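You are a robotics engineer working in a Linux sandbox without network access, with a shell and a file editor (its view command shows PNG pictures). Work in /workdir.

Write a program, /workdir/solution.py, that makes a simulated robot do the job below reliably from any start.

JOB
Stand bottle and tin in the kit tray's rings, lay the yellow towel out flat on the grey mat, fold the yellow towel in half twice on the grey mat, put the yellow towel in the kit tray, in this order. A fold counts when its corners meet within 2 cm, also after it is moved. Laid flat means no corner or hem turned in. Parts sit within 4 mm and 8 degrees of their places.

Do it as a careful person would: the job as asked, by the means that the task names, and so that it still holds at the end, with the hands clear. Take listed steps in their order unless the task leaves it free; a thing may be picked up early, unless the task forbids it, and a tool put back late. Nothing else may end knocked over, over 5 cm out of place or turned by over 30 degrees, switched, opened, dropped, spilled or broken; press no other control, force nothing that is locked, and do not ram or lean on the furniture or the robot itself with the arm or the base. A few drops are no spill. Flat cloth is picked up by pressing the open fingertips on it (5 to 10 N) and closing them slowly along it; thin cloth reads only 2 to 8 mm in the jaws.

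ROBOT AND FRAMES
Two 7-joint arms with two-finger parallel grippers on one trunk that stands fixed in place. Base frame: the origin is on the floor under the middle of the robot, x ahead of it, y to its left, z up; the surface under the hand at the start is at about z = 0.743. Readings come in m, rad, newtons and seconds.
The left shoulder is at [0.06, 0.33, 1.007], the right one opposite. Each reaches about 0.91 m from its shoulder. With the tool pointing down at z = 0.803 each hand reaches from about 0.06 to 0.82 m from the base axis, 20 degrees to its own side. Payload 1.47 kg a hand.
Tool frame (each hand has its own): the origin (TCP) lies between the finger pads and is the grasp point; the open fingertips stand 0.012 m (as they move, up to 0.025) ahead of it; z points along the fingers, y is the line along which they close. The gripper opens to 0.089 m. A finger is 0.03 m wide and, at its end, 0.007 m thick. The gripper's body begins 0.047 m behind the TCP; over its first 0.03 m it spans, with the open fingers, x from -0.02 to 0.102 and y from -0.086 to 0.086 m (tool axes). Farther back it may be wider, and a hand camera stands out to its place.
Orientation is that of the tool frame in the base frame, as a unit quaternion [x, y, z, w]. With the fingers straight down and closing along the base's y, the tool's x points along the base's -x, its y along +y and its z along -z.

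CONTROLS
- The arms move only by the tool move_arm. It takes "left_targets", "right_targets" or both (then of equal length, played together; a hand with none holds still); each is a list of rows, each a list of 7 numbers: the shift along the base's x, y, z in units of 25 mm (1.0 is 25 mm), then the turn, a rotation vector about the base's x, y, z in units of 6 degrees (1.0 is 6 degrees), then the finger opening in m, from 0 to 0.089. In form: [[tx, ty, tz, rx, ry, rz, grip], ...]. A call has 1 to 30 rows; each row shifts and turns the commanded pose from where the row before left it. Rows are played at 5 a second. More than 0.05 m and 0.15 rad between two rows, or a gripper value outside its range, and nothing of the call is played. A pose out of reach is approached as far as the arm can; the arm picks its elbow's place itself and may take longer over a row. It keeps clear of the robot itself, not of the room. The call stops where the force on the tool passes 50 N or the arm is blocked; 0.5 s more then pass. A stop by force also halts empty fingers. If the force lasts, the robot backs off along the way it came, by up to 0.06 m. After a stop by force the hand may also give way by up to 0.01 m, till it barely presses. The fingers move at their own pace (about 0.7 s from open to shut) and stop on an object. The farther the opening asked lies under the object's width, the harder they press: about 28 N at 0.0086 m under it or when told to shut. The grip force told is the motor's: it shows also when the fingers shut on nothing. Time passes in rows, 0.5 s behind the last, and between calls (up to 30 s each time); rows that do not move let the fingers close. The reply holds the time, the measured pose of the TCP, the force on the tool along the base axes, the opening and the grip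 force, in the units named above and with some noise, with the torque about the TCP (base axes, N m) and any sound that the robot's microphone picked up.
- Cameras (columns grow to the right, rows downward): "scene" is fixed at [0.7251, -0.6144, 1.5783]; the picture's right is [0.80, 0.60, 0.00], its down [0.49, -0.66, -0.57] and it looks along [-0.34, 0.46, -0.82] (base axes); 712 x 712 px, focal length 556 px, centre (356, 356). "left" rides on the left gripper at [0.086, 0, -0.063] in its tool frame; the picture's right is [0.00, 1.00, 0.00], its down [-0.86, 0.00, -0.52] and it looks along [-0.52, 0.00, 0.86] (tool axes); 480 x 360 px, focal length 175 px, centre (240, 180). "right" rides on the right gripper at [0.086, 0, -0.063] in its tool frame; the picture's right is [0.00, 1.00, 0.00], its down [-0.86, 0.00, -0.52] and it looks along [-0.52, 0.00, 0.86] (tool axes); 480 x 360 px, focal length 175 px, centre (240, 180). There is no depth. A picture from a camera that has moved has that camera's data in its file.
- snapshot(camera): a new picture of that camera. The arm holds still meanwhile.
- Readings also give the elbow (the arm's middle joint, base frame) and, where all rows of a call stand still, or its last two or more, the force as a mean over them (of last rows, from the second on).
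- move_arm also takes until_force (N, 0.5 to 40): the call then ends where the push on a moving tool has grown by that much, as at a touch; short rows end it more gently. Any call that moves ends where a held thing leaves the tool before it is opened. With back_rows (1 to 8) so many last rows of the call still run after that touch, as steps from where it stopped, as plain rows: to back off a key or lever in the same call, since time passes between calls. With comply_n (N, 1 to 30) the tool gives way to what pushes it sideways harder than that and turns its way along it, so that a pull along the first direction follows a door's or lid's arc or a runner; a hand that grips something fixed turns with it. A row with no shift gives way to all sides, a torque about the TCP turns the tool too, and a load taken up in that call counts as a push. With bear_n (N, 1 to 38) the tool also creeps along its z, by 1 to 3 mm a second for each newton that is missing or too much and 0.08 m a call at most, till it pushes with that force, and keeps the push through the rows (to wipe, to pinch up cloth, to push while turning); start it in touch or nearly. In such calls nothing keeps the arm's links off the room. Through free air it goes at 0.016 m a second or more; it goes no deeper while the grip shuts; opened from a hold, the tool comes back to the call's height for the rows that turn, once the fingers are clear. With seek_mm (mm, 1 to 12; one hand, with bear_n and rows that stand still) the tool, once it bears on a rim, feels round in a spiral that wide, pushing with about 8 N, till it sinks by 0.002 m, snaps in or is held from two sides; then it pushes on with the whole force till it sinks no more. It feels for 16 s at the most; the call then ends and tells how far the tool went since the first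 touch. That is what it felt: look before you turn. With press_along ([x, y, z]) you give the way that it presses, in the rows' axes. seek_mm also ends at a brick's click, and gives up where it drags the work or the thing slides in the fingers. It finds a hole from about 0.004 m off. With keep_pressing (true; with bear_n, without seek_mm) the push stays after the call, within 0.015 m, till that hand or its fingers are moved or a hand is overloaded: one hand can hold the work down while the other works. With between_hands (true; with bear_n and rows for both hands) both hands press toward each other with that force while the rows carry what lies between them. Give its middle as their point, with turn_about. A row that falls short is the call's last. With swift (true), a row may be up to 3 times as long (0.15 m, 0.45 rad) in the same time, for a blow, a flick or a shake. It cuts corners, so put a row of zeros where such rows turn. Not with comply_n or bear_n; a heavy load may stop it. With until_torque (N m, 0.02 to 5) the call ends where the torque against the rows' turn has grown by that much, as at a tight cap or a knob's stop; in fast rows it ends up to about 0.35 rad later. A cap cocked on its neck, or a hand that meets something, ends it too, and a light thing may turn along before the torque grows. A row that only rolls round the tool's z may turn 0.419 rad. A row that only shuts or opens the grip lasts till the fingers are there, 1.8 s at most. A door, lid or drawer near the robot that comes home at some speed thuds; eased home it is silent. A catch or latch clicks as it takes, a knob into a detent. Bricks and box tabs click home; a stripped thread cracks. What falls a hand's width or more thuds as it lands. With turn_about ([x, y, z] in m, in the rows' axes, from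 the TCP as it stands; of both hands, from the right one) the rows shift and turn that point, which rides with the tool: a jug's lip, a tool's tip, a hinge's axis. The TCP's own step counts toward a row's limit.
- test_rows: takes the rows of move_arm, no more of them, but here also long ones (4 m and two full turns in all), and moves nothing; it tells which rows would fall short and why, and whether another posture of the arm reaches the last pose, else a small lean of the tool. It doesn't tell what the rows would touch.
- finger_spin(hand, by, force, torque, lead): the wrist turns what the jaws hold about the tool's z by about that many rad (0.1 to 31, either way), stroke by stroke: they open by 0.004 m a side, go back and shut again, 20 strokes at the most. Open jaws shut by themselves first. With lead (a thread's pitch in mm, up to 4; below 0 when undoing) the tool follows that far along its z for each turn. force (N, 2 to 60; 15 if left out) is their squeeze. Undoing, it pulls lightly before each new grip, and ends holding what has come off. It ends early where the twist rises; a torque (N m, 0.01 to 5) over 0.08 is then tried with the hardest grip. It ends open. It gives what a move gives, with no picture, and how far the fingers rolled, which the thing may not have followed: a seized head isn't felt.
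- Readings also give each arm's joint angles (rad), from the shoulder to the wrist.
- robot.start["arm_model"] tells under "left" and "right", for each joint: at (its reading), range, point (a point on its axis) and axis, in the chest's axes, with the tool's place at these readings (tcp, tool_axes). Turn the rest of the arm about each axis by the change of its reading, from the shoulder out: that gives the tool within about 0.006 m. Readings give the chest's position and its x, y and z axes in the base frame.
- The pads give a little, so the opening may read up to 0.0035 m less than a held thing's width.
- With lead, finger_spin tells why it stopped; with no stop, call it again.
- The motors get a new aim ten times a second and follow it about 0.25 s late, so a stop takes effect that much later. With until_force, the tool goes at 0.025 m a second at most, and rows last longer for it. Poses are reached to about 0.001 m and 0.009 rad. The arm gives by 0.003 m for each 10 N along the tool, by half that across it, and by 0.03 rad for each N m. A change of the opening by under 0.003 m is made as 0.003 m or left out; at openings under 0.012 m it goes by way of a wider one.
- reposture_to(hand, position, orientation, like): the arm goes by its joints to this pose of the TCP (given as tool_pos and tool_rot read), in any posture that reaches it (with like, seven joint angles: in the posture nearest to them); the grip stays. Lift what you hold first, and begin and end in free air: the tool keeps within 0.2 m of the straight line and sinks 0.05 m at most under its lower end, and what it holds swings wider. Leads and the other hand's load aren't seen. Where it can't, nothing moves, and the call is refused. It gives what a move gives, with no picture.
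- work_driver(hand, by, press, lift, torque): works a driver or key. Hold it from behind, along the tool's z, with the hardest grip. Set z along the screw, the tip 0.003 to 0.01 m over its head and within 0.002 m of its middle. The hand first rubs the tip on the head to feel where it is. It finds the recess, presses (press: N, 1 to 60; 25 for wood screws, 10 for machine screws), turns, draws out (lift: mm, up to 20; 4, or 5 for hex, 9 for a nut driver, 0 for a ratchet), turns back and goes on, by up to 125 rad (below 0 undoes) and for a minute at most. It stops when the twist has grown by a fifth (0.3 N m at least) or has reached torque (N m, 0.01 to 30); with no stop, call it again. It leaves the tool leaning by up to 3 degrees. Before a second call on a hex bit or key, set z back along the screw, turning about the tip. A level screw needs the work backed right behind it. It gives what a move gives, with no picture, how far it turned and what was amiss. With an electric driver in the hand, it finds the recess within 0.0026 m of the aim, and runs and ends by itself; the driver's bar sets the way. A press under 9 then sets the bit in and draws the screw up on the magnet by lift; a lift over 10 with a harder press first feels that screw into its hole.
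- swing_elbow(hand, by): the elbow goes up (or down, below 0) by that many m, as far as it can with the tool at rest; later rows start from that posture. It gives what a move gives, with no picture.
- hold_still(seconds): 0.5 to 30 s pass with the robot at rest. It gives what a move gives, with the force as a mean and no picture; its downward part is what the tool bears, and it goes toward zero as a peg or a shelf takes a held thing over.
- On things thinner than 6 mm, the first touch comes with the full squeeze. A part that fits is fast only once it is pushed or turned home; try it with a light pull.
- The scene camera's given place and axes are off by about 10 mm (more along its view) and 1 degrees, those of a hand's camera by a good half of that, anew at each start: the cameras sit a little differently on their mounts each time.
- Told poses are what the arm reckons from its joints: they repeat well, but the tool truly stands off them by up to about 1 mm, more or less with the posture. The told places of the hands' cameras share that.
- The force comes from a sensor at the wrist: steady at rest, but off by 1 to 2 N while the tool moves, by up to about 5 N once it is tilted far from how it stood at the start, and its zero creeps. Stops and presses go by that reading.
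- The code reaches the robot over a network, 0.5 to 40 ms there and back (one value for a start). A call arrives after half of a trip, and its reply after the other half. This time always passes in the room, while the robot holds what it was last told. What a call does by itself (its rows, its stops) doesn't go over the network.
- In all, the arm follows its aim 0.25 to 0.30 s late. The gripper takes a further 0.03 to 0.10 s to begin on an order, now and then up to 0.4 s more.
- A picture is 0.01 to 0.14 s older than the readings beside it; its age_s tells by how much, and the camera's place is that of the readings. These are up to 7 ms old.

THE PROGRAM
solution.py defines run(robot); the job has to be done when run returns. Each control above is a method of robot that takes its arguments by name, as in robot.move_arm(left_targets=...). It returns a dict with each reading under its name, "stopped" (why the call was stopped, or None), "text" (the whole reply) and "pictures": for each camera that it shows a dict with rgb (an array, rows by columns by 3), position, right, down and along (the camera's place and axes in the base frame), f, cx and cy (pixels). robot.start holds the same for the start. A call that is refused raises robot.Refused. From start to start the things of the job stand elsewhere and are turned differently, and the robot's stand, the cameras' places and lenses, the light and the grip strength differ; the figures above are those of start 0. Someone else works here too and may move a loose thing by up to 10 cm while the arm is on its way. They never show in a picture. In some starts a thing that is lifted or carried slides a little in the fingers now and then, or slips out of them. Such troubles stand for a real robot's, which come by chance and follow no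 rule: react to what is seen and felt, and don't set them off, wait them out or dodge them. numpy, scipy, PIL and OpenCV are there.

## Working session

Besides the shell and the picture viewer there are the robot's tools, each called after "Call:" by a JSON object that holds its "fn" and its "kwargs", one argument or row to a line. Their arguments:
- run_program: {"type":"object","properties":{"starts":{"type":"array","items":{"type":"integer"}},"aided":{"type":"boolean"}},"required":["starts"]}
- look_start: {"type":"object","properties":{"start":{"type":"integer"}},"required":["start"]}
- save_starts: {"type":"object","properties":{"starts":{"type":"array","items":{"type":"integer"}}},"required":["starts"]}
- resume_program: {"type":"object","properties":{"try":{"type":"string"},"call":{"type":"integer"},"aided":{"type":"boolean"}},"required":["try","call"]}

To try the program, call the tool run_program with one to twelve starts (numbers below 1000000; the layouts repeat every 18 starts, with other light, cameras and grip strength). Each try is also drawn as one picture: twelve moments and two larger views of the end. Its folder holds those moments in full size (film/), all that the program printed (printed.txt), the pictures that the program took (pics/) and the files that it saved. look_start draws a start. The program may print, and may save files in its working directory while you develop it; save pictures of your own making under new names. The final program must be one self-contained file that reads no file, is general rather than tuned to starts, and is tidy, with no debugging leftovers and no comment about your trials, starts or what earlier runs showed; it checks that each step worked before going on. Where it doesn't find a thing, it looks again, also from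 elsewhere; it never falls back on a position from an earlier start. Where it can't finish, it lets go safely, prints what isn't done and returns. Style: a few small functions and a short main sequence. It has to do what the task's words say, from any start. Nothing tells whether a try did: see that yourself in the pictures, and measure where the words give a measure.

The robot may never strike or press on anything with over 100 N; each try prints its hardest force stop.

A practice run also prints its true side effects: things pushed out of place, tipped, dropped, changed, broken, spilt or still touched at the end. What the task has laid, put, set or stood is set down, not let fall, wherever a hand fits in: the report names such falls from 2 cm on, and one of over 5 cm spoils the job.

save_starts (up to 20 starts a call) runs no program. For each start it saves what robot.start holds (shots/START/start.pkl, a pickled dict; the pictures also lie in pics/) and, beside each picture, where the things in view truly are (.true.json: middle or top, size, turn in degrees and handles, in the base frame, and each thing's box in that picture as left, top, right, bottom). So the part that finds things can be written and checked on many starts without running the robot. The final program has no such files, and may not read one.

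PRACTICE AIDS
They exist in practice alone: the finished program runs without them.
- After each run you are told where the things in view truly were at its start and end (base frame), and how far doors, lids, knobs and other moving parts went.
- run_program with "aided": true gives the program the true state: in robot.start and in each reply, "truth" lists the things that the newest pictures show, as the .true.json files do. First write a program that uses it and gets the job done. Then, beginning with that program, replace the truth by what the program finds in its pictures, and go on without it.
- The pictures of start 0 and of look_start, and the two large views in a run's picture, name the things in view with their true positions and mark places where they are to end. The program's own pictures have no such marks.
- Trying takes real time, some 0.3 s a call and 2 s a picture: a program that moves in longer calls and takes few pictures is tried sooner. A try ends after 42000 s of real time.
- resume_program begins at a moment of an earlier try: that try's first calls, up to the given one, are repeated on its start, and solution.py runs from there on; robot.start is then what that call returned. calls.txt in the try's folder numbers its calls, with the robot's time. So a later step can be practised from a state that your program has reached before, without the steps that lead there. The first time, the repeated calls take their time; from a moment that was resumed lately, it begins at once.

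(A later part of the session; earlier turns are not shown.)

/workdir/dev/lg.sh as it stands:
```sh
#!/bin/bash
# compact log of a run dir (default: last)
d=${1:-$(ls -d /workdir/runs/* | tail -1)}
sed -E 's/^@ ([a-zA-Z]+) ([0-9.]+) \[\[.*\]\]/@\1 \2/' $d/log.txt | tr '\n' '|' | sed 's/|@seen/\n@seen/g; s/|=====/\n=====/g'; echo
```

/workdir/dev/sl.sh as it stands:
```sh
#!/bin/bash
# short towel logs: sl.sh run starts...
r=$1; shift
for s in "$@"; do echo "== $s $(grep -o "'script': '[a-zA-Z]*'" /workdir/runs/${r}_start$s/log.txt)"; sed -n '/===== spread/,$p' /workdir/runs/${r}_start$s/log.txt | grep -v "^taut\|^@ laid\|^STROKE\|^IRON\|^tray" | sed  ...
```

```bash
cd /workdir; cat dev/dbg.py; sed -i "s#sed -n '/===== spread/,\$p'#sed -n '/^@ seen/,\$p'#" dev/sl.sh; W=420 dev/sl.sh 073 18 20 21 23 24 27
```

```text
LOG = open("log.txt", "w")


def fmt(a):
    if isinstance(a, str): return a
    if isinstance(a, (list, tuple)): return "[" + " ".join(fmt(x) for x in a) + "]"
    if isinstance(a, np.ndarray): return fmt(a.tolist())
    if isinstance(a, (float, np.floating)): return f"{a:.4f}".rstrip("0").replace("0.", ".") if abs(a) < 1 else f"{a:.3f}".rstrip("0") if abs(a) < 2 else f"{a:.1f}"
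    return str(a)


def log(*a):
    print(*[fmt(x) for x in a], file=LOG, flush=True)


def note(rig):
    s = rig.now
    if s["time_s"] > OPT.get("limit", 1000) and not OPT.get("over"):
        OPT["over"] = 1; raise Trouble("the watchdog ended it")
    if s["time_s"] > OPT.get("limit", 1000) + 40: raise RuntimeError("watchdog")
    for l in s["text"].split("\n"):
        if "out of reach" in l: log("   !!", s["time_s"], l[:10], l[l.find(": row"):][:130])
    if s["stopped"] and "as much as was asked" not in s["stopped"]: log("   !! stop", s["time_s"], s["stopped"][:150])


def truth(rig, name):
    if "truth" not in rig.robot.start: return None
    for cam in ("scene", "right", "left"):
        for t in rig.robot.snapshot(camera=cam).get("truth", []):
            if name in t["name"]: return t


def true_place(rig, thing):
    ts = [t for t in rig.now.get("truth", []) if thing.name in t["name"]]
    t = truth(rig, thing.name)
    return t and ["true", t["centre"][:2], t["foot_top_z"][0], t["tilt"]]


def show(rig, tag="", hands=HANDS):
    s = rig.now
    log(tag, "t", s["time_s"], *[f"| {h[0]} {fmt(s[h+'_tool_pos'])} F{fmt(s[h+'_wrist_force'])} gap {s[h+'_finger_gap']} {s[h+'_finger_force']}" for h in hands])


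def mark(rig, tag):
    t = truth(rig, "yellow towel")
    if not t: return log("@", tag, rig.now["time_s"])
    c = np.array(t["own_corners"])
    pairs = " ".join(f"{i}{j}:{int(1000 * np.linalg.norm(c[i] - c[j]))}" for i in range(4) for j in range(i) if np.linalg.norm(c[i] - c[j]) < 0.1)
    log("@", tag, rig.now["time_s"], c, t["lies_open"], t["top_z"], pairs)


def pick_options(robot, **choices):
    rng = np.random.default_rng(int(abs(robot.start["left_tool_pos"][0] * 1e4 + robot.start["right_tool_pos"][1] * 1e7)) + SALT)
    for k, v in choices.items():
        o = v[rng.integers(len(v))]
        OPT.update(o if isinstance(o, dict) else {k: o})
    log("OPT", OPT)


OPT = {}
SALT = 0


def tray_truth(rig):
    t = truth(rig, "kit tray")
    return t and [t.get("top", t.get("centre")), t.get("yaw")]


def assign(robot, plan):
    """options by start, from a list of (left_tool_pos of the start, options)"""
    OPT.update(min(plan, key=lambda p: np.abs(np.array(p[0]) - [*robot.start["left_tool_pos"], *robot.start["right_tool_pos"]]).max())[1])
    log("OPT", OPT)


def dev_start(robot):
    if "BY_POSE" in globals() and BY_POSE: assign(robot, BY_POSE)
    else: OPT.update(BASE)
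    if OPT.get("things_only"): globals()["pack_towel"] = lambda rig, table: None


def dev_prepare(rig, table):
    """practice only: lays a thing on its side"""
    log("mat", table.middle, table.turn, tray_truth(rig))
    if OPT.get("lay"):
        name, spot, yaw, hand = OPT["lay"]
        thing = BOTTLE if name == "bottle" else TIN
        place = fetch(rig, table, BOTTLE, np.array([0.68, 0.22]), 0)
        if thing is TIN: place = fetch(rig, table, TIN, np.array([0.68, 0.22]), 0)
        rig.park(OTHER[hand])
        a = outward(hand, place)
        p0 = 10 if thing is TIN else 0
        if pick(rig, hand, thing, place, MAT_Z + thing.hold, (a if thing is BOTTLE else -100, p0)):
            g = (yaw, -55)
            rig.go(hand, holding(place, 0.85, (rig.state(hand)[3], 0)), holding(table.at(*spot), 0.85, (yaw, 0)), holding(table.at(*spot), 0.84, g))
            lower(rig, hand, table.at(*spot), MAT_Z + 0.02, g)
            rig.go(hand, pose(grip=OPEN), pose(), pose(), pose()); rig.rise(hand)
            log("LAID", true_place(rig, thing))
        if thing is TIN:
            stand_in_ring(rig, table, TIN, table.at(*spot)); globals()["stand_in_rings"] = lambda r, t: stand_in_ring(r, t, BOTTLE, t.at(*BOTTLE.spot))
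== 18 
@seen 275.8 .32 .809 10:93|[.3093 .2021 .1124 .1631] .0307 [-.0707 .2873] 4.0|SHAKE 1|.0081|a.9241|.004
@seen 334.5 .85 .77 |[.2752 .2716 .2935 .2655] .0072 [.0589 .007] -2.6
@seen 358.8 1. .751 |[.296 .3002 .301 .2942] .0046 [.0088 -.0012] -1.061
===== fold_across|[[left .0031] [right .0031]]|gaps .0028 .0031|@RESULT 394.9 .51 .754 21:8 30:3|neat? [.298 .1519 .298 .152] .0041
===== fold_along|short .0115|short .0009|.0053 .0056|gaps .0043 .0037|@RESULT 443.7 .26 .759 10:7 20:5 21:7 30:3 31:9 32:4|neat? [.1528 .1464 .1537 .1531] .0057
===== drag_to_tray|nip .0065 [.413 -.1887 .7711]|@RESULT 467.5 .26 .759 10:4 20:5 21:2 30:3 31:5 32:5|neat? [.1536 .1512 .1547 .1526] .005|
== 20 
@seen 182.6 .35 .795 10:91|[.246 .1475 .1647 .1751] .0409 [-.0717 .2888] 10.7|SHAKE 1|.0029|a1.347|.0029
@seen 243.6 .87 .758 |[.2908 .2761 .303 .2494] .0061 [.0559 .0083] -2.2
@seen 268.8 1. .758 |[.2972 .2984 .3024 .2961] .0115 [.0077 .0019] .5376|SHAKE -1|.0048|a.583|.0035
@seen 328.0 .92 .758 |[.301 .2722 .2944 .2718] .0044 [-.0501 .0005] .7125
@seen 353.0 1. .748 |[.3027 .2976 .2942 .3007] .0056 [-.0066 -.0001] .8166
===== fold_across|[[left .0029] [right .0038]]|gaps .0029 .0026|@RESULT 389.8 .53 .753 21:1 30:2|neat? [.3022 .1474 .2983 .1511] .0056
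===== fold_along|short .0115|short .0012|short -.0003|.0048 .|@RESULT 429.8 .48 .763 21:3 30:2|neat? [.2743 .1496 .2863 .1445] .0062
@seen 431.7 .48 .763 21:3 30:2|[.2758 .1498 .2884 .1473] .0068 [-.0324 .0034] 1.507|SHAKE -1|.0048|a1.48|.0048
@seen 491.1 .92 .757 |[.3005 .2721 .2935 .2718] .0043 [-.049 -.0006] .3449
@seen 516.3 1. .75 |[.3032 .2989 .2948 .3003] .0051 [-.0052 .0014] .2504
===== fold_across|[[left .0048] [right .0035]]|gaps .0026 .0026|@RESULT 553.3 .52 .752 21:3 30:2|neat? [.3018 .1482 .2981 .1519] .0055
===== fold_along|short .0115|short .0013|short -.0001|.0035 .0035|gaps .0035 .0035|@RESULT 598.4 .26 .761 10:15 20:7 21:9 30:2 31:13 32:4|neat? [.155 .1481 .1518 .1532] .0062
===== drag_to_tray|nip .008 [.5135 -.0842 .7726]|@RESULT 621.2 .27 .765 10:19 20:22 21:3 30:24 31:6 32:3|neat? [.1557 .1462 .1542 .1654] .0171
@seen 623.2 .27 .765 10:19 20:22 21:3 30:24 31:6 32:3|[.1577 .1485 .1549 .1666] .017 [-.0498 -.3086] .3188|PULL|.0035
@seen 656.6 .31 .791 21:50|[.1198 .2441 .128 .2054] .0278 [.0085 -.0083] 8.3|SHAKE -1|.008|a3.0|.0035
@seen 717.1 .54 .767 |[.2399 .0964 .2794 .2855] .0349 [-.1076 -.0253] -27.6|SHAKE 1|.0038|a2.1|.0016
@seen 765.8 .88 .765 |[.2965 .2691 .2865 .2747] .019 [.0502 .0038] -1.092
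@seen 790.0 .98 .752 |[.2952 .2997 .2984 .2948] .0052 [.0131 -.0022] -.1644
===== fold_across|[[left .0045] [right .0029]]|gaps .0026 .0029|@RESULT 827.7 .52 .754 10:6 32:2|neat? [.299 .1497 .2971 .1478] .0066
===== fold_along|short .0115|short .0012|short -.0002|.0032 .0029|TROUBLE the watchdog ended it|
== 21 
@seen 250.7 .31 .801 |[.2522 .1323 .1369 .1664] .0335 [-.0332 .3026] -16.6|SHAKE 1|.0032|a1.083|.0028
@seen 316.3 .84 .758 |[.2954 .2574 .299 .2532] .006 [.0606 .0044] -.3906
@seen 341.4 .99 .751 |[.2943 .2986 .3018 .2897] .0068 [.0007 .0019] .751
===== fold_across|[[left .0041] [right .0024]]|gaps .0024 .0024|@RESULT 378.4 .53 .754 21:4 30:3|neat? [.297 .1466 .297 .1486] .0058
===== fold_along|short .0115|short .0007|.0036 .0036|MEET|gaps .0032 .0032|@RESULT 424.8 .26 .769 10:19 20:4 21:15 30:2 31:18 32:4|neat? [.153 .1499 .153 .1502] .0108
@seen 433.0 .26 .769 10:19 20:4 21:15 30:2 31:18 32:4|[.1492 .151 .1536 .151] .0103 [-.0375 -.0402] -.389|SHAKE -1|.0041|a2.2|.|.
@seen 487.9 .3 .772 10:73 20:69 21:7 30:6 31:78 32:74|[.1469 .1485 .1686 .2377] .0626 [.0614 -.1091] .0043|SHAKE 1|.008|a3.6|MEET|MEET|FAR
@seen 523.2 .31 .784 21:10 30:15|[.1458 .3034 .1612 .2065] .0606 [.0868 -.0881] -20.1|PULL|.0024
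@seen 554.9 .3 .783 31:85 32:43|[.1547 .2407 .0816 .2358] .0339 [.0066 -.0278] 8.2|SHAKE 1|REF|.006|a3.3|.0064|FAR
@seen 609.6 .42 .777 21:99|[.1418 .1914 .3531 .211] .0625 [.1071 .0059] -14.2|SHAKE -1|.0024|a1.002|.0036
@seen 666.5 .82 .774 |[.2992 .2199 .2943 .2766] .007 [-.0639 -.0164] -8.0
@seen 691.5 1. .752 |[.2991 .3 .2946 .2902] .007 [.0105 .0011] -1.09
===== fold_across|[[left .0024] [right .0048]]|gaps .0024 .0024|@RESULT 728.8 .52 .754 10:2 32:3|neat? [.2972 .1525 .297 .1437] .0075
===== fold_along|short .0115|short .0009|.0041 .0041|MEET|gaps .0041 .0036|@RESULT 778.5 .26 .758 10:10 20:12 21:5 30:12 31:6 32:3|neat? [.1494 .1475 .1525 .1487] .0041
===== drag_to_tray|nip .0043 [.559 -.237 .7699]|@RESULT 801.4 .27 .759 10:8 20:10 21:4 30:11 31:5 32:4|neat? [.1522 .1506 .1546 .1502] .0045|
== 23 
@seen 219.7 .26 .802 10:88 21:97|[.198 .1499 .1116 .1614] .0367 [-.0371 .2331] -25.3|SHAKE 1|.0036|a3.8|.0045
@seen 278.2 .87 .78 |[.2627 .2996 .2956 .2696] .022 [.052 .0065] -7.4
@seen 302.8 .97 .759 |[.2815 .3027 .3022 .2884] .021 [.0128 -.0011] -.3591|SHAKE -1|.0039|a.8957|.0027
@seen 361.6 .9 .759 |[.2995 .27 .2944 .2701] .006 [-.052 .0026] -.6456
@seen 386.1 .94 .763 |[.3001 .2683 .2963 .2863] .0076 [-.0179 .0117] -6.4|SHAKE 1|.0039|a.8719|.0039
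@seen 440.2 .92 .758 |[.298 .2719 .298 .2761] .0055 [.0529 -.001] .0045
@seen 465.2 1. .753 |[.2949 .2872 .3011 .3001] .0057 [.0142 -.001] .5532|SHAKE -1|.0027|a.6709|.0024
@seen 521.3 .92 .759 |[.2954 .2717 .2988 .2706] .0053 [-.0505 .0005] .3521
@seen 544.9 1. .749 |[.3005 .2948 .2952 .3003] .004 [-.0103 -.0001] -.5153
===== fold_across|[[left .0027] [right .0024]]|gaps .0024 .0024|@RESULT 581.4 .52 .759 21:2 30:12|neat? [.3005 .1459 .2974 .1528] .0075
===== fold_along|short .0115|short .0026|short -.0009|.0048 .0036|gaps .0045 .0036|@RESULT 629.1 .26 .762 10:12 20:8 21:4 30:2 31:11 32:7|neat? [.1541 .1489 .1529 .1491] .0054
===== drag_to_tray|nip .0069 [.4055 -.1881 .7714]|@RESULT 652.6 .27 .76 10:9 20:7 21:3 30:4 31:8 32:4|neat? [.155 .1496 .1528 .1554] .0052|
== 24 
@seen 226.8 .32 .801 10:98|[.2764 .1506 .1239 .1573] .0273 [-.0589 .2548] -11.4|SHAKE 1|.0046|a1.99|LEFT|.|.0023|FAR
@seen 296.8 .88 .762 |[.2931 .3054 .3058 .2247] .0159 [.0669 .0258] -12.2
@seen 321.5 .98 .756 |[.2969 .296 .2958 .2961] .0099 [.013 .003] -.1638|SHAKE -1|.0049|a.6221|.0023
@seen 373.0 .91 .759 |[.3011 .2715 .2933 .2699] .0059 [-.0507 -.0012] -.8296|   !! stop 386.3 stopped in row 6 (left hand): the force on the tool passed its limit at 50 N (the readings are from after the stop); the commanded pose is now the mea
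@seen 396.3 .91 .758 |[.2946 .2862 .2966 .2573] .0102 [-.0283 -.0066] 2.8|SHAKE 1|.0015|a1.581|.003
@seen 449.2 .87 .771 |[.3029 .2572 .2828 .2749] .0115 [.0502 .0017] 1.091
@seen 475.0 1. .754 |[.2943 .298 .3001 .2947] .0107 [.0079 -.0016] -.5624|SHAKE -1|.0023|a1.221|.0023
@seen 524.2 .92 .759 |[.3003 .2697 .2982 .2723] .0062 [-.0505 -.0015] .2123|   !! stop 538.4 stopped in row 6 (left hand): the force on the tool passed its limit at 50 N (the readings are from after the stop); the commanded pose is now the mea
@seen 547.8 .92 .759 |[.2949 .2874 .2963 .2587] .0058 [-.0339 -.0042] 1.788|SHAKE 1|.0046|a1.147|.0023
@seen 603.7 .93 .764 |[.2981 .272 .2979 .2721] .0074 [.052 .0008] -.0161
@seen 627.2 .99 .759 |[.2977 .288 .3 .2885] .0127 [.0189 .0005] -.2307|SHAKE -1|.0053|a2.1|.0046
@seen 687.3 .92 .757 |[.2987 .2689 .2987 .2696] .0048 [-.0484 -.0008] .0013|   !! stop 701.8 stopped in row 4 (left hand): the force on the tool passed its limit at 50 N (the readings are from after the stop); the commanded pose is now the mea
@seen 712.2 .92 .758 |[.2925 .2796 .2994 .2612] .0045 [-.0384 -.0021] .6974|SHAKE 1|.0053|a1.224|.0053
@seen 769.1 .91 .768 |[.3001 .2727 .2933 .2732] .008 [.0526 .0061] -.3335
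@seen 793.3 1. .752 |[.2958 .3012 .3019 .2966] .0073 [.0154 .0013] .5782
===== fold_across|[[left .0023] [right .0046]]|gaps .0023 .0023|@RESULT 832.1 .52 .754 21:3 30:4|neat? [.3001 .1491 .298 .1507] .0045
===== fold_along|short .0115|short .0027|short -.|.0046 .0042|TROUBLE the watchdog ended it|MEET|
== 27 
@seen 227.0 .34 .802 10:96|[.2401 .1665 .1571 .118] .0471 [-.024 .288] -12.4|SHAKE 1|.0027|a1.377|.0015
@seen 283.1 .56 .775 |[.275 .2576 .2074 .2126] .0644 [.0889 .0488] -27.9|SHAKE -1|.0081|a1.522|.|.
@seen 334.2 .52 .774 |[.2682 .205 .1974 .1944] .0355 [.076 .1086] 58.6|SHAKE 1|.0027|a2.8|.0039
@seen 400.7 .5 .763 |[.1583 .2389 .4091 .1821] .0432 [.1139 .0181] -.1682|SHAKE -1|.0072|a1.017|.0024
@seen 454.8 .79 .772 |[.2805 .3095 .3008 .1917] .027 [-.0914 -.0005] 13.9
@seen 480.6 .88 .769 |[.2499 .3094 .2988 .247] .0372 [-.0398 -.0315] 11.2|SHAKE 1|.0045|a.6699|.0045
@seen 540.8 .91 .759 |[.2937 .2721 .3003 .272] .0042 [.054 .0025] -.6995
@seen 565.4 1. .75 |[.2972 .2978 .2989 .2946] .0044 [.0051 -.] -.1614
===== fold_across|[[left .0024] [right .0045]]|gaps .0024 .0024|@RESULT 604.4 .52 .755 10:5 32:8|neat? [.305 .1503 .2955 .1483] .0066
===== fold_along|short .0115|short .0016|short -.0001|.0045 .0045|gaps .0036 .0039|@RESULT 656.2 .25 .763 10:2 20:6 21:6 30:16 31:16 32:12|neat? [.1517 .1459 .1522 .1512] .0075
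@seen 658.2 .25 .763 10:2 20:6 21:6 30:16 31:16 32:12|[.1492 .1465 .1535 .1532] .0056 [-.0362 -.0384] 1.231|SHAKE -1|.|.0096|.|LEFT|.0399
@seen 740.5 .19 .778 10:19 20:25 21:9 30:27 31:15 32:7|[.1409 .1334 .1629 .1043] .0137 [-.1147 -.137] -9.7|SHAKE 1|.0039|a1.531|.0048
@seen 803.0 .39 .777 |[.2979 .1878 .1801 .241] .0695 [.1328 -.0272] 55.0|SHAKE -1|.0048|a1.262|.0072|TROUBLE the watchdog ended it|
```

```bash
cd /workdir; W=420 dev/sl.sh 073 28 29 31 33 34 35
```

```text
== 28 
@seen 195.8 .32 .805 10:81|[.2889 .2011 .1385 .122] .0281 [-.0545 .3054] 2.6|SHAKE 1|.0028|a1.054|.0036
@seen 266.1 .88 .758 |[.2976 .276 .2993 .2511] .0089 [.0548 .0075] -2.9
@seen 292.0 1. .75 |[.2979 .3021 .301 .2931] .0075 [.0031 -.0006] -.8963
===== fold_across|[[left .0044] [right .0024]]|gaps .0024 .0024|@RESULT 330.1 .53 .753 21:8 30:3|neat? [.2997 .1482 .2968 .1482] .0052
===== fold_along|short .0115|short .0007|.0048 .0048|gaps .0044 .0048|@RESULT 379.3 .26 .758 10:10 20:4 21:7 30:2 31:9 32:2|neat? [.1518 .1486 .1532 .1502] .0057
===== drag_to_tray|nip .008 [.51 -.1351 .7717]|@RESULT 402.8 .28 .766 10:16 20:22 21:7 30:20 31:7 32:3|neat? [.1574 .1469 .1539 .1633] .0149
@seen 405.0 .28 .766 10:16 20:22 21:7 30:20 31:7 32:3|[.1588 .1491 .1556 .1651] .0157 [-.0512 -.3076] 1.748|PULL|.002
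@seen 435.1 .34 .791 21:43|[.1325 .2541 .1428 .2171] .0455 [.0042 -.0082] 1.188|SHAKE 1|.004|a1.531|.0016
@seen 498.5 .48 .784 31:42|[.3287 .203 .2146 .2529] .0626 [.1293 -.0265] 63.0|SHAKE -1|.0044|a5.2|.|.0044
@seen 567.2 .8 .767 |[.272 .245 .2969 .2569] .0212 [-.0595 .0061] -1.144
@seen 592.6 .99 .754 |[.2989 .2988 .2937 .2949] .0101 [.0111 -.003] 1.158|SHAKE 1|.0036|a1.02|.0036
@seen 654.4 .92 .758 |[.2966 .2722 .2985 .2722] .011 [.0529 -.0017] -.2004
@seen 679.1 1. .754 |[.2969 .2972 .2972 .2958] .0079 [.0133 -.0015] -.0286
===== fold_across|[[left .0024] [right .0076]]|gaps .0024 .002|@RESULT 717.1 .5 .766 10:13 32:12|neat? [.3012 .137 .2978 .1545] .0088
===== fold_along|short .0115|short .0044|short -.|.0052 .0048|gaps .0024 .002|@RESULT 765.6 .25 .77 10:20 20:18 21:19 30:9 31:15 32:11|neat? [.1525 .1475 .1449 .1545] .0146
@seen 773.0 .25 .77 10:20 20:18 21:19 30:9 31:15 32:11|[.152 .1491 .1444 .1526] .0142 [-.0341 -.0396] -1.437|SHAKE -1|.006|a5.3|.|.
@seen 826.1 .28 .779 10:22 20:82 21:95 30:63 31:77 32:21|[.1625 .2186 .1607 .1466] .0589 [.0654 -.107] -1.299|SHAKE 1|.0064|a4.5|.0036|TROUBLE the watchdog ended it|
== 29 
@seen 185.3 .29 .806 10:91|[.2135 .1555 .1533 .1248] .0552 [-.085 .2751] -7.6|SHAKE 1|.0027|a1.144|.0027
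@seen 247.8 .83 .771 |[.2771 .2488 .2866 .2752] .0142 [.0547 .0054] .3433
@seen 272.7 1. .749 |[.2952 .2998 .2989 .297] .0044 [.0073 -.0023] -.6564
===== fold_across|[[left .004] [right .0032]]|gaps .0025 .0025|@RESULT 309.8 .53 .754 21:5 30:3|neat? [.2973 .1465 .2959 .1527] .0059
===== fold_along|short .0115|short .0002|.0035 .0053|gaps .0025 .0045|@RESULT 359.5 .26 .763 10:8 20:9 21:6 30:9 31:10 32:4|neat? [.1542 .1452 .1526 .1547] .0095
@seen 361.6 .26 .763 10:8 20:9 21:6 30:9 31:10 32:4|[.1542 .1472 .1538 .1552] .0097 [-.0356 -.0374] -.059|SHAKE -1|.0065|a1.865|.|LEFT|.0395
@seen 441.8 .22 .801 10:45 20:13 21:32 30:9 31:38 32:7|[.1631 .1663 .0999 .1598] .0255 [-.0912 -.1579] -16.7|SHAKE 1|.|.0025|a5.3|.|.
@seen 493.2 .2 .816 21:18 31:8 32:10|[.1079 .1268 .2489 .1308] .0271 [.023 -.147] -38.2|PULL|.0095
@seen 523.7 .22 .797 10:61 20:50 21:22 30:69 31:16 32:21|[.1659 .1197 .1589 .1626] .0365 [.0516 -.0061] 5.7|SHAKE 1|.0085|a2.4|LEFT|.|LEFT|.
@seen 579.3 .23 .792 10:90 20:60 21:32 30:79 31:11 32:21|[.1736 .1272 .1538 .1313] .0276 [.1605 -.1005] 17.4|SHAKE -1|.006|a1.622|.0035
@seen 637.5 .46 .778 21:55|[.2672 .1677 .1779 .3049] .0443 [-.0885 -.0171] -6.3|SHAKE 1|.0047|a4.5|.0107
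@seen 694.2 .46 .786 21:80|[.3244 .2889 .1274 .2751] .0878 [.137 -.0201] 63.6|SHAKE -1|.0055|a1.855|.0035
@seen 757.4 .84 .771 |[.2732 .2725 .2917 .2647] .0112 [-.0517 .0033] 3.3
@seen 781.6 .98 .759 |[.2804 .2994 .2957 .2948] .0102 [-.0079 -.0031] 1.487|SHAKE 1|.0045|a3.1|.0045
@seen 841.5 .86 .773 |[.2977 .273 .2996 .2482] .0104 [.0639 .0206] -5.9|TROUBLE the watchdog ended it|
== 31 
@seen 276.1 .33 .801 10:99|[.2556 .2553 .1218 .0948] .0696 [-.0846 .2924] -37.3|SHAKE -1|.0031|a.8064|.0031
@seen 345.6 .82 .775 |[.2931 .268 .2511 .2674] .0088 [-.0582 -.0047] -1.301
@seen 372.9 .93 .755 |[.2956 .2992 .2908 .2901] .0526 [-.0069 .0087] .7193|SHAKE 1|.0036|a4.6|.0052|FAR
@seen 436.1 .77 .773 |[.2991 .2856 .3081 .1814] .011 [.089 .0267] -19.1|SHAKE -1|.0047|a1.108|.0036
@seen 499.4 .86 .773 |[.2949 .2593 .2985 .261] .018 [-.0459 -.0128] -1.18
@seen 525.5 .99 .761 |[.2945 .2998 .2987 .2921] .0111 [-.0157 -.0185] 8.3|SHAKE 1|.0021|a1.448|.0036|FAR
@seen 578.5 .87 .774 |[.2982 .2658 .2853 .2689] .0092 [.0409 .0108] -4.4
@seen 604.1 .99 .76 |[.2937 .2961 .2985 .3007] .0158 [.0029 .0022] .6036|SHAKE -1|.0036|a.5525|.0044
@seen 664.4 .92 .758 |[.2982 .2702 .2979 .27] .0136 [-.0499 .0001] .0632
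@seen 689.0 .95 .763 |[.2964 .2871 .2997 .269] .0113 [-.0168 -.0083] 5.5|SHAKE 1|.0047|a1.214|.0031|FAR
@seen 747.5 .89 .771 |[.2996 .2702 .2827 .2758] .0115 [.0495 .0048] -.1115
@seen 773.3 1. .754 |[.2963 .2965 .2974 .2996] .0095 [.013 .0002] .1285|SHAKE -1|.0023|a.9672|.0044
@seen 830.1 .92 .759 |[.2993 .2694 .2968 .2694] .0118 [-.0505 -.0012] .1847
@seen 855.4 .95 .76 |[.2991 .2901 .2993 .2664] .0102 [-.0193 -.0113] 5.8|SHAKE 1|TROUBLE the watchdog ended it|
== 33 
@seen 260.2 .31 .796 10:93|[.2599 .1477 .0944 .1957] .0409 [-.0882 .2552] -46.8|SHAKE 1|.0031|a2.2|.0043
@seen 322.8 .85 .763 |[.2971 .2585 .2977 .2454] .0069 [.0818 .0219] -9.7
@seen 348.9 .98 .751 |[.2909 .295 .3001 .2945] .0064 [.0179 .004] 1.609
===== fold_across|[[left .0031] [right .0023]]|gaps .0023 .0023|@RESULT 385.5 .53 .755 21:8 30:7|neat? [.2981 .1492 .2956 .1498] .0056
===== fold_along|short .0115|short .0018|short -.0003|.0039 .0039|gaps .0035 .0039|@RESULT 433.9 .25 .762 10:14 20:6 21:12 30:2 31:13 32:3|neat? [.1475 .1447 .154 .1519] .0064
@seen 440.5 .25 .762 10:14 20:6 21:12 30:2 31:13 32:3|[.1466 .1466 .1543 .153] .0064 [-.0369 -.0398] 1.606|SHAKE -1|.|.0066|.|.
@seen 498.7 .24 .773 10:14 20:12 21:8 30:5 31:16 32:11|[.157 .1458 .1223 .1617] .0134 [.0363 -.0948] -7.6|SHAKE 1|.0062|LEFT|.|LEFT|.
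@seen 552.8 .21 .803 10:25 20:20 21:7 30:11 31:19 32:12|[.1123 .1467 .1632 .1572] .0141 [.0803 -.1758] -9.6|PULL|.0027
@seen 587.0 .32 .782 31:87|[.1233 .1134 .1921 .2784] .0338 [-.0125 -.0406] 4.0|SHAKE 1|.0031|a2.1|.0031
@seen 653.6 .32 .779 |[.1674 .1109 .3742 .1679] .0449 [.1426 -.0194] 9.9|SHAKE -1|.0082|a1.225|.|LEFT|.
@seen 712.1 .37 .773 |[.1497 .1697 .2534 .0803] .1059 [.1817 -.0795] -45.2|PULL|.0043
@seen 746.8 .27 .803 10:73 31:37|[.2329 .1183 .1604 .186] .0648 [.0412 .0033] -22.8|SHAKE -1|.0047|a2.3|.0051
@seen 819.1 .44 .77 31:90|[.3877 .2279 .1881 .0939] .0374 [-.1308 .0197] 19.7|SHAKE 1|.009|a5.0|.|.0074|TROUBLE the watchdog ended it|
== 34 
@seen 229.6 .33 .798 10:93|[.2804 .1656 .1081 .1809] .0402 [-.0661 .2688] -30.6|SHAKE 1|.0067|a1.523|.0032
@seen 293.9 .61 .77 |[.1901 .2637 .2566 .2285] .0152 [.0692 .0452] -10.2|SHAKE -1|.0048|a1.666|.0048
@seen 350.0 .8 .771 |[.2865 .2675 .2593 .2633] .029 [-.0483 -.0094] 3.5
@seen 373.0 .95 .76 |[.2987 .2835 .2775 .2996] .0203 [-.0016 -.0084] 2.5|SHAKE 1|.0045|a.7877|.0026
@seen 427.8 .91 .77 |[.2944 .2704 .3 .2722] .0073 [.0526 -.0014] .1107
@seen 451.3 1. .75 |[.2937 .295 .3015 .298] .0054 [.0128 .0002] .1496
===== fold_across|[[left .0026] [right .0032]]|gaps .0026 .0026|@RESULT 487.6 .5 .755 10:2 32:3|neat? [.2974 .1486 .2952 .1464] .0053
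===== fold_along|short .0115|short .0009|.0045 .0019|@RESULT 526.8 .46 .766 10:4 32:3|neat? [.2706 .141 .2716 .1499] .0073
@seen 528.7 .46 .766 10:4 32:3|[.2732 .1423 .274 .1518] .0072 [-.037 -.0009] 2.4|SHAKE -1|.0029|a1.104|.0029
@seen 590.5 .91 .772 |[.2985 .2681 .2956 .268] .0066 [-.05 -.0015] .3114
@seen 613.3 1. .751 |[.2998 .2972 .2951 .2961] .0038 [-.0077 -.0012] .0915
===== fold_across|[[left .0026] [right .0026]]|gaps .0026 .0026|@RESULT 647.5 .51 .756 10:3 32:3|neat? [.3004 .1491 .2964 .149] .0051
===== fold_along|short .0115|short .0015|short -.0004|.0048 .0048|gaps .0038 .0045|@RESULT 697.5 .25 .76 10:4 20:10 21:9 30:4 31:4 32:7|neat? [.1538 .1472 .1521 .1506] .0084
===== drag_to_tray|nip .0077 [.4076 -.1349 .7719]|@RESULT 721.2 .26 .768 10:22 20:11 21:26 30:6 31:24 32:6|neat? [.1577 .1493 .1465 .1495] .0076|
== 35 
@seen 286.4 .37 .797 |[.2484 .167 .1447 .1807] .04 [-.084 .2817] -28.4|SHAKE 1|.0064|a1.175|.0035
@seen 345.9 .84 .77 |[.2957 .2552 .2793 .2617] .0106 [.0577 .0019] -.7538
@seen 371.1 .99 .751 |[.2936 .298 .2972 .298] .0156 [.003 .0007] .3731|SHAKE -1|.0023|a.9914|.0049
@seen 427.6 .91 .758 |[.2996 .269 .2967 .269] .0139 [-.05 -.0023] -.3062
@seen 451.9 1. .749 |[.2988 .2971 .2967 .2971] .0112 [-.0085 -.0001] -.2066|SHAKE 1|.0052|a1.06|.0041
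@seen 507.2 .88 .762 |[.3019 .2588 .2728 .2819] .0123 [.0571 -.0079] 2.4
@seen 531.4 .98 .75 |[.2924 .2994 .2997 .2954] .0057 [.0133 -.0033] -.8342
===== fold_across|[[left .0023] [right .0023]]|gaps .0023 .0023|@RESULT 565.2 .53 .753 21:3 30:23|neat? [.2985 .1466 .2954 .1511] .0058
===== fold_along|short .0115|short .0021|short .0006|.0029 .0049|@RESULT 607.7 .47 .771 21:4 30:22|neat? [.2719 .1443 .2721 .1479] .0052
@seen 609.7 .47 .771 21:4 30:22|[.2747 .1456 .275 .1496] .0055 [-.0328 -.0006] .0926|SHAKE -1|.0032|a2.3|.0032
@seen 672.1 .92 .758 |[.3 .269 .2977 .269] .0079 [-.048 -.0001] .2423
@seen 696.2 .96 .757 |[.3015 .2905 .2934 .2845] .0056 [-.0112 -.0035] .9605|SHAKE 1|.0041|a1.071|.0052
@seen 755.8 .86 .762 |[.3013 .2469 .2825 .2773] .0162 [.0564 -.0001] 3.9
@seen 780.7 1. .757 |[.293 .3013 .3011 .292] .0087 [.0087 -.0015] -.7976|SHAKE -1|.0029|a.9089|.0023
@seen 832.3 .92 .758 |[.3004 .2691 .297 .268] .004 [-.0482 -.0006] -.3668
@seen 856.4 1. .75 |[.3018 .2989 .2933 .2992] .0067 [-.0075 .0008] -.822
===== fold_across|TROUBLE the watchdog ended it|
```

```bash
cd /workdir; cat dev/seen.py; cat dev/f2.py; cat dev/setup.py; ls runs/073_start35 runs/073_start35/pics | head -80; cat src/b_see.py
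```

```text
"""seen.py run_start[,..] cols width [slice]: top views of the towel (plan-rectified) at each look from high up after the survey"""
import sys
exec(open('/workdir/dev/setup.py').read())
ims=[]; cols,w=int(sys.argv[2]),int(sys.argv[3]); sl=eval('slice(%s)'%(sys.argv[4] if len(sys.argv)>4 else 'None'))
for r in sys.argv[1].split(','):
    d=glob.glob(f'/workdir/runs/{r}')[0]; V,T=setup(d); out=[]
    for v in V[12:]:
        if v.eye[2]>1.03 and abs(v.axes[2,2]+np.cos(np.radians(16.2)))<0.01:
            line,whole=outline_in(v,v.eye[:2],MAT_Z)
            if line is None: continue
            c=(line.min(0)+line.max(0))/2; pl=Plan(c,0.38,0.38/w*0.9999)
            im=np.nan_to_num(v.colours(pl.xy,MAT_Z))[::-1,::-1].clip(0,255).astype(np.uint8).copy()
            cv2.putText(im,r.replace('start','')+' '+os.path.basename(v.picture['file'])[:5],(3,12),0,0.4,(255,0,255)); out.append(im)
    ims+=out[sl]
sheet(ims,cols)
"""f2.py run starts: the hand pictures of fold 2"""
import sys,re
exec(open('/workdir/dev/env.py').read())
ims=[]
for s in sys.argv[2].split(','):
    d=f'/workdir/runs/{sys.argv[1]}_start{s}'
    P=[p for p in pics(d,'left') if p['along'][0]>0.3 and p['position'][2]<0.92 and abs(p['right'][1])>0.9][-int(sys.argv[3]):]
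    for p in P:
        im=cv2.resize(p['rgb'][120:300,130:350],None,fx=1.7,fy=1.7,interpolation=cv2.INTER_CUBIC); cv2.putText(im,s+' '+os.path.basename(p['file'])[:3],(3,14),0,0.5,(255,0,255)); ims.append(im)
sheet(ims,int(sys.argv[4]))
exec(open('/workdir/dev/env.py').read())
def log(*a): pass
def setup(d):
    """views of a run with tint and calibration"""
    i=int(d.split('start')[-1]); C=cams(i%18)
    fs=sorted([f for f in glob.glob(d+'/pics/*.png') if 'scene' not in f],key=lambda f:int(os.path.basename(f).split('_')[0]))
    V=[View(load(f),C['left' if 'left' in os.path.basename(f) else 'right']) for f in fs]
    m=find_mat(V[2:4]); m=calibrate(V[2:12],m)
    return V,Table(m)
np.set_printoptions(suppress=True,precision=4,linewidth=170)
runs/073_start35:
calls.txt
film
film.png
log.txt
pics
printed.txt
solution.py

runs/073_start35/pics:
000_left.json
000_left.png
000_right.json
000_right.png
000_scene.json
000_scene.png
003_left.json
003_left.png
007_right.json
007_right.png
013_left.json
013_left.png
015_left.json
015_left.png
018_left.json
018_left.png
020_left.json
020_left.png
027_right.json
027_right.png
030_right.json
030_right.png
032_right.json
032_right.png
035_right.json
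035_right.png
036_scene.json
036_scene.png
043_left.json
043_left.png
047_left.json
047_left.png
048_scene.json
048_scene.png
054_scene.json
054_scene.png
056_scene.json
056_scene.png
065_right.json
065_right.png
069_right.json
069_right.png
070_scene.json
070_scene.png
073_right.json
073_right.png
074_scene.json
074_scene.png
079_left.json
079_left.png
083_left.json
083_left.png
084_scene.json
084_scene.png
090_scene.json
090_scene.png
092_scene.json
092_scene.png
100_right.json
100_right.png
104_right.json
104_right.png
105_scene.json
105_scene.png
111_scene.json
111_scene.png
113_scene.json
113_scene.png
118_right.json
118_right.png
# ---------------------------------------------------------------- seeing

class Camera:
    """A hand's camera: its place on the tool, the error of its told pose, and what the open fingers hide."""

    def __init__(self, picture, tcp, rot):
        self.mount = rot.inv().apply(picture["position"] - tcp)
        self.error, self.tint = np.zeros(6), np.ones(3, np.float32)
        self.clear = np.ones(np.shape(picture["rgb"])[:2], np.uint8)
        self.view, self.finger_ends = View(picture, self), tcp + rot.apply([[0.0125, y, 0.012] for y in (-0.0504, 0.0504)])
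        finger = np.array([[x, y, z] for x in (-0.02, 0.02) for y, z in
                           ((0.036, 0.02), (0.060, 0.02), (0.072, -0.03), (0.03, -0.06), (0.09, -0.06))])
        body = np.array([[x, y, z] for x in (-0.02, 0.036) for y in (-0.09, 0.09) for z in (-0.047, -0.08)])
        for part in (finger, finger * [1, -1, 1], body):
            pixels = self.view.pixels(tcp + rot.apply(part)).clip(-5000, 5000)
            cv2.fillConvexPoly(self.clear, cv2.convexHull(pixels.astype(np.int32)), 0)


class View:
    """One picture. The told camera pose is corrected by a shift and a turn in the camera's axes."""

    def __init__(self, picture, camera):
        self.picture, self.camera = picture, camera
        self.told = np.array([picture[k] for k in ("right", "down", "along")], float).T
        self.f, self.centre = picture["f"], np.array([picture["cx"], picture["cy"]]) - 0.5

    @property
    def rgb(self):
        return np.asarray(self.picture["rgb"], np.float32) / self.camera.tint

    @property
    def eye(self):
        return self.picture["position"] + self.told @ self.camera.error[:3]

    @property
    def axes(self):
        return self.told @ Rotation.from_rotvec(self.camera.error[3:]).as_matrix()

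    def pixels(self, points):
        local = (np.asarray(points) - self.eye) @ self.axes
        return local[..., :2] / np.maximum(local[..., 2:], 1e-6) * self.f + self.centre

    def rays(self, pixels):
        flat = (np.asarray(pixels, float) - self.centre) / self.f
        return np.concatenate([flat, np.ones_like(flat[..., :1])], -1) @ self.axes.T

    def ground(self, pixels, z):
        """Where the rays of these pixels meet the level z."""
        rays = self.rays(pixels)
        return (self.eye + rays * (z - self.eye[2]) / rays[..., 2:])[..., :2]

    def colours(self, xy, z):
        """The colours seen at a 2-d array of places on the level z; NaN where they are out of sight."""
        pixels = self.pixels(at_height(xy, z)).clip(-9, 9999).astype(np.float32)
        image = np.where(self.camera.clear[..., None] > 0, self.rgb, np.float32("nan"))
        return cv2.remap(image, pixels, None, cv2.INTER_LINEAR, borderValue=(np.nan,) * 3)


class Plan:
    """A square grid on the table, in which pictures are redrawn as seen from straight above."""

    def __init__(self, centre, size, cell):
        self.cell, self.origin = cell, np.asarray(centre) - size / 2
        self.xy = self.origin + np.moveaxis(np.indices((int(size / cell),) * 2), 0, -1) * cell

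    def parts(self, mask):
        """The places of each connected part of a mask, the largest first."""
        labels, count = ndimage.label(mask)
        order = np.argsort(-np.bincount(labels.ravel(), minlength=count + 1)[1:])
        return [self.xy[labels == 1 + i] for i in order[:8]]


def at_height(xy, z):
    xy = np.asarray(xy, float)
    return np.concatenate([xy, np.zeros_like(xy[..., :1]) + z], -1)


def across(vector):
    return np.stack([-vector[..., 1], vector[..., 0]], -1)


def table_colour(colours):
    """The colour of the table, which is the brightest large grey surface."""
    seen = colours[np.isfinite(colours[..., 0])]
    grey = seen[seen.min(1) > 0.65 * seen.max(1)]
    level = grey.sum(1)
    low, high = np.percentile(level, [80, 95])
    return grey[(level >= low) & (level <= high)].mean(0)


def darkness(colours):
    return -colours.mean(-1)


def redness(colours):
    r, g, b = np.moveaxis(colours, -1, 0)
    return r - g - 2 * np.maximum(g - b, 0)


def blueness(colours):
    return 1.6 * (colours[..., 2] - colours[..., 1])


def yellowness(colours):
    return colours[..., :2].min(-1) - colours[..., 2]


def has(tone, colours):
    return tone(colours) > 0.11 * (colours.sum(-1) + 60)


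def edges(view, places, outward, z, reach, tone):
    """How far outside each place on an outline the tone falls off; NaN where there is no clear edge."""
    offsets = np.linspace(-1, 1, 41) * (reach + 0.003)
    colours = view.colours(places[:, None] + offsets[:, None] * outward[:, None], z)
    fall = -np.gradient(ndimage.gaussian_filter1d(tone(colours), 1.0, axis=1), axis=1)
    fall = np.nan_to_num(fall * np.isfinite(fall).all(1, keepdims=True))
    peak = fall.max(1)
    weight = np.maximum(fall - 0.5 * peak[:, None], 0) * (abs(offsets - offsets[fall.argmax(1), None]) < 0.006)
    clear = peak > 0.4 * np.percentile(peak, 90)
    if tone is not yellowness:
        clear &= ~has(yellowness, colours).any(1)
    return np.where(clear, weight @ offsets / (weight.sum(1) + 1e-9), np.nan)


def find_mat(views):
    """The mat's rough middle and turn, as [x, y, angle]; takes the cameras' colour cast from the table."""
    plan = Plan([0.55, 0.0], 1.2, 0.004)
    mask = np.zeros(plan.xy.shape[:2], bool)
    for view in views:
        colours = view.colours(plan.xy, MAT_Z)
        table = table_colour(colours)
        view.camera.tint *= table / table.mean()
        r, g, b = np.moveaxis(colours / table, -1, 0)
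        mask |= ndimage.binary_opening((g > 0.25) & (g < 0.7) & (b > 1.15 * r) & (b < 1.7 * r), iterations=3)
    for part in plan.parts(mask):
        centre, size, angle = cv2.minAreaRect(part.astype(np.float32))
        if np.abs(np.array(size) - MAT_SIZE).max() < 0.05:
            return np.array([*centre, nearest_turn(angle, 0, 90)])
    return None


def find_finger_ends(camera, views):
    """The pixels at the ends of the two open fingers, which are dark in all of the camera's pictures."""
    light, ends = np.max([view.rgb.mean(-1) for view in views if view.camera is camera], 0), []
    for left, top in camera.view.pixels(camera.finger_ends).astype(int) - 40:
        window = light[top:top + 90, left:left + 80]
        dark = window < (np.percentile(window[-10:], 10) + np.median(window[:10])) / 2
        parts = ndimage.label(ndimage.binary_opening(dark))[0]
        rows, columns = np.nonzero(parts == np.bincount(parts[-1], minlength=2)[1:].argmax() + 1)
        ends.append([left + columns[rows < rows[3] + 5].mean(), top + rows[3] - 0.5])
    return np.array(ends)


def calibrate(views, mat):
    """Fits the mat's place and the cameras' errors to the mat's edges and the fingers' ends; gives the mat's place."""
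    cameras = list(dict.fromkeys(view.camera for view in views))
    ends = [find_finger_ends(camera, views) for camera in cameras]
    likely = np.tile([0.006] * 3 + [0.01] * 3, len(cameras))

    def misfit(guess, seen):
        for camera, error in zip(cameras, guess[3:].reshape(-1, 6)):
            camera.error = error
        gaps = [(view.ground(pixels, MAT_Z) - guess[:2]) @ heading(guess[2] + side) - MAT_SIZE / 2
                for view, side, pixels in seen]
        misses = [camera.view.pixels(camera.finger_ends) - pixels for camera, pixels in zip(cameras, ends)]
        return np.concatenate([*gaps, 0.0003 * np.repeat(misses, 60), 0.0005 * guess[3:] / likely]) * 1000

    guess = np.concatenate([mat, *[camera.error for camera in cameras]])
    for reach in (0.025, 0.010, 0.004):
        seen = []
        for side in (0, 90, 180, 270):
            out = heading(guess[2] + side)
            places = guess[:2] + MAT_SIZE * (out / 2 + np.linspace(-0.45, 0.45, 25)[:, None] * across(out))
            for view in views:
                if (view.eye[:2] - guess[:2]) @ out < MAT_SIZE / 2:
                    found = places + edges(view, places, out[None], MAT_Z, reach, darkness)[:, None] * out
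                    seen.append((view, side, view.pixels(at_height(found[np.isfinite(found[:, 0])], MAT_Z))))
        guess = least_squares(misfit, guess, args=(seen,), loss="cauchy", f_scale=reach * 150,
                              x_scale=np.r_[0.01, 0.01, 1, likely]).x
    if np.median(np.abs(misfit(guess, seen))) > 1.0:
        raise Trouble("the mat's edges do not agree between the pictures")
    return guess[:3]


def find_tray(view):
    """The tray's middle and turn, as [x, y, angle]; or None."""
    plan = Plan(view.eye[:2], 0.7, 0.002)
    colours = view.colours(plan.xy, WALL_Z)
    shade = colours / table_colour(colours)
    dark = (shade.mean(-1) < 0.5) & (shade[..., 2] - shade[..., 0] < 0.07)
    dark = ndimage.binary_fill_holes(ndimage.binary_opening(dark, iterations=2))
    for body in plan.parts(cv2.morphologyEx(np.uint8(dark), cv2.MORPH_OPEN, np.ones((45, 45)))):
        centre, size, angle = cv2.minAreaRect(body.astype(np.float32))
        if np.abs(np.array(size) - TRAY_SIZE).max() < 0.02:
            return np.array([*centre, nearest_turn(angle, 0, 90)])
    return None


def find_ring(view, thing, place):
    """Fits a thing's ring to the dark edges near a place. Gives its middle, or None."""
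    spokes = heading(np.arange(0, 360, 6)).T
    shape = np.concatenate([at_height(thing.ring_radius * spokes, z) for z in (TABLE_Z, thing.rim)])
    level = shape[:, 2].mean()
    for reach in (0.012, 0.005, 0.002):
        cast = view.ground(view.pixels(shape + [*place, 0]), level)
        offsets = edges(view, cast[np.argmax(spokes @ cast.T, 1)], spokes, level, reach, darkness) * 1000
        found = np.isfinite(offsets)
        if found.sum() < 20:
            return None
        fit = least_squares(lambda shift: spokes[found] @ shift - offsets[found], np.zeros(2),
                            loss="cauchy", f_scale=reach * 200)
        place = place + fit.x / 1000
    log("ring", place, np.mean(np.abs(fit.fun) < 1.0) * found.mean())
    return place if np.sum(np.abs(fit.fun) < 1.0) > 0.3 * len(spokes) else None


def patches(view, table, thing, level):
    """The middles of the patches of a thing's colour on the table, the largest first, if they lie at that level."""
    plan = Plan(view.eye[:2], 0.8, 0.001)
    mask = ndimage.binary_closing(has(thing.tone, view.colours(plan.xy, level)), iterations=2)
    boxes = [cv2.minAreaRect(np.float32(part)) for part in plan.parts(mask) if len(part) > thing.patch]
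    return [np.array(centre) for centre, size, _ in boxes if max(size) < 2.2 * thing.width
            and table.local(view.ground(view.pixels([*centre, level]), TABLE_Z))[0] > TABLE_EDGE]


def find_thing(view, table, thing):
    """Where a thing is, or None; exact if it stands straight under the camera."""
    return next(iter(patches(view, table, thing, MAT_Z + thing.top)), None)


def bottle_lying(view, table, place):
    """From above, a lying bottle shows both its red ends. Gives the place to hold it and the way to its cap, or None."""
    level = MAT_Z + BOTTLE.width * 0.6
    ends = patches(view, table, BOTTLE, level)[:2]
    if len(ends) < 2 or not 0.05 < np.linalg.norm(ends[0] - ends[1]) < 0.11:
        return None
    label = blueness(view.colours(np.linspace(*ends, 20)[None], level + 0.015))[0]
    foot, shoulder = ends if np.nanmean(label[10:]) > np.nanmean(label[:10]) else ends[::-1]
    return shoulder - 0.018 * unit(shoulder - foot), unit(shoulder - foot)


def tin_lying(view, table, place):
    """From above, a lying tin is oblong, with a seam near its lid and letters near its foot. Gives the place to hold
    it and the way to its lid, or None. A round one without letters is upside down; any way turns it onto its side."""
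    plan = Plan(place, 0.09, 0.001)
    blue = has(blueness, view.colours(plan.xy, MAT_Z + TIN.top))
    body = ndimage.binary_fill_holes(blue)
    _, size, angle = cv2.minAreaRect(np.float32(plan.xy[ndimage.binary_opening(body, iterations=3)]))
    if min(size) > 0.0495:
        return None if np.sum(body & ~blue) > 90 else (place, heading(-90))
    way = heading(angle + 90 * (size[1] < size[0]))
    side = view.colours(place + Plan([0, 0], 0.0371, 0.001).xy @ [way, across(way)], MAT_Z + 0.052)
    shade, letters = np.median(side.sum(-1), 1), np.sum(~has(blueness, side), 1)
    seam = ndimage.grey_closing(shade, 7) - shade
    log("  seam", seam[6:12].max(), seam[26:32].max(), letters[6:19].sum(), letters[19:32].sum())
    lid = way if seam[26:32].max() + letters[6:19].sum() > seam[6:12].max() + letters[19:32].sum() else -way
    return place + 0.008 * lid, lid


# hold, top (its widest rim as seen from above): heights over its foot. patch: the least area of its colour, in mm2.
# spot: where it waits on the mat. ring: its ring's place from the tray's middle. rim: the height of that ring's top.
Thing = namedtuple("Thing", "name width hold top tone patch lying spot ring ring_radius rim")
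BOTTLE = Thing("bottle", 0.044, 0.074, 0.092, redness, 150, bottle_lying, (-0.08, -0.03), (0.1455, -0.045), 0.026, 0.779)
TIN = Thing("tin", 0.055, 0.030, 0.039, blueness, 900, tin_lying, (0.09, 0.03), (0.1455, 0.055), 0.0325, 0.756)
```

```bash
cd /workdir; python3 dev/seen.py 073_start35,073_start31 6 300
```

```text
(no output)
```

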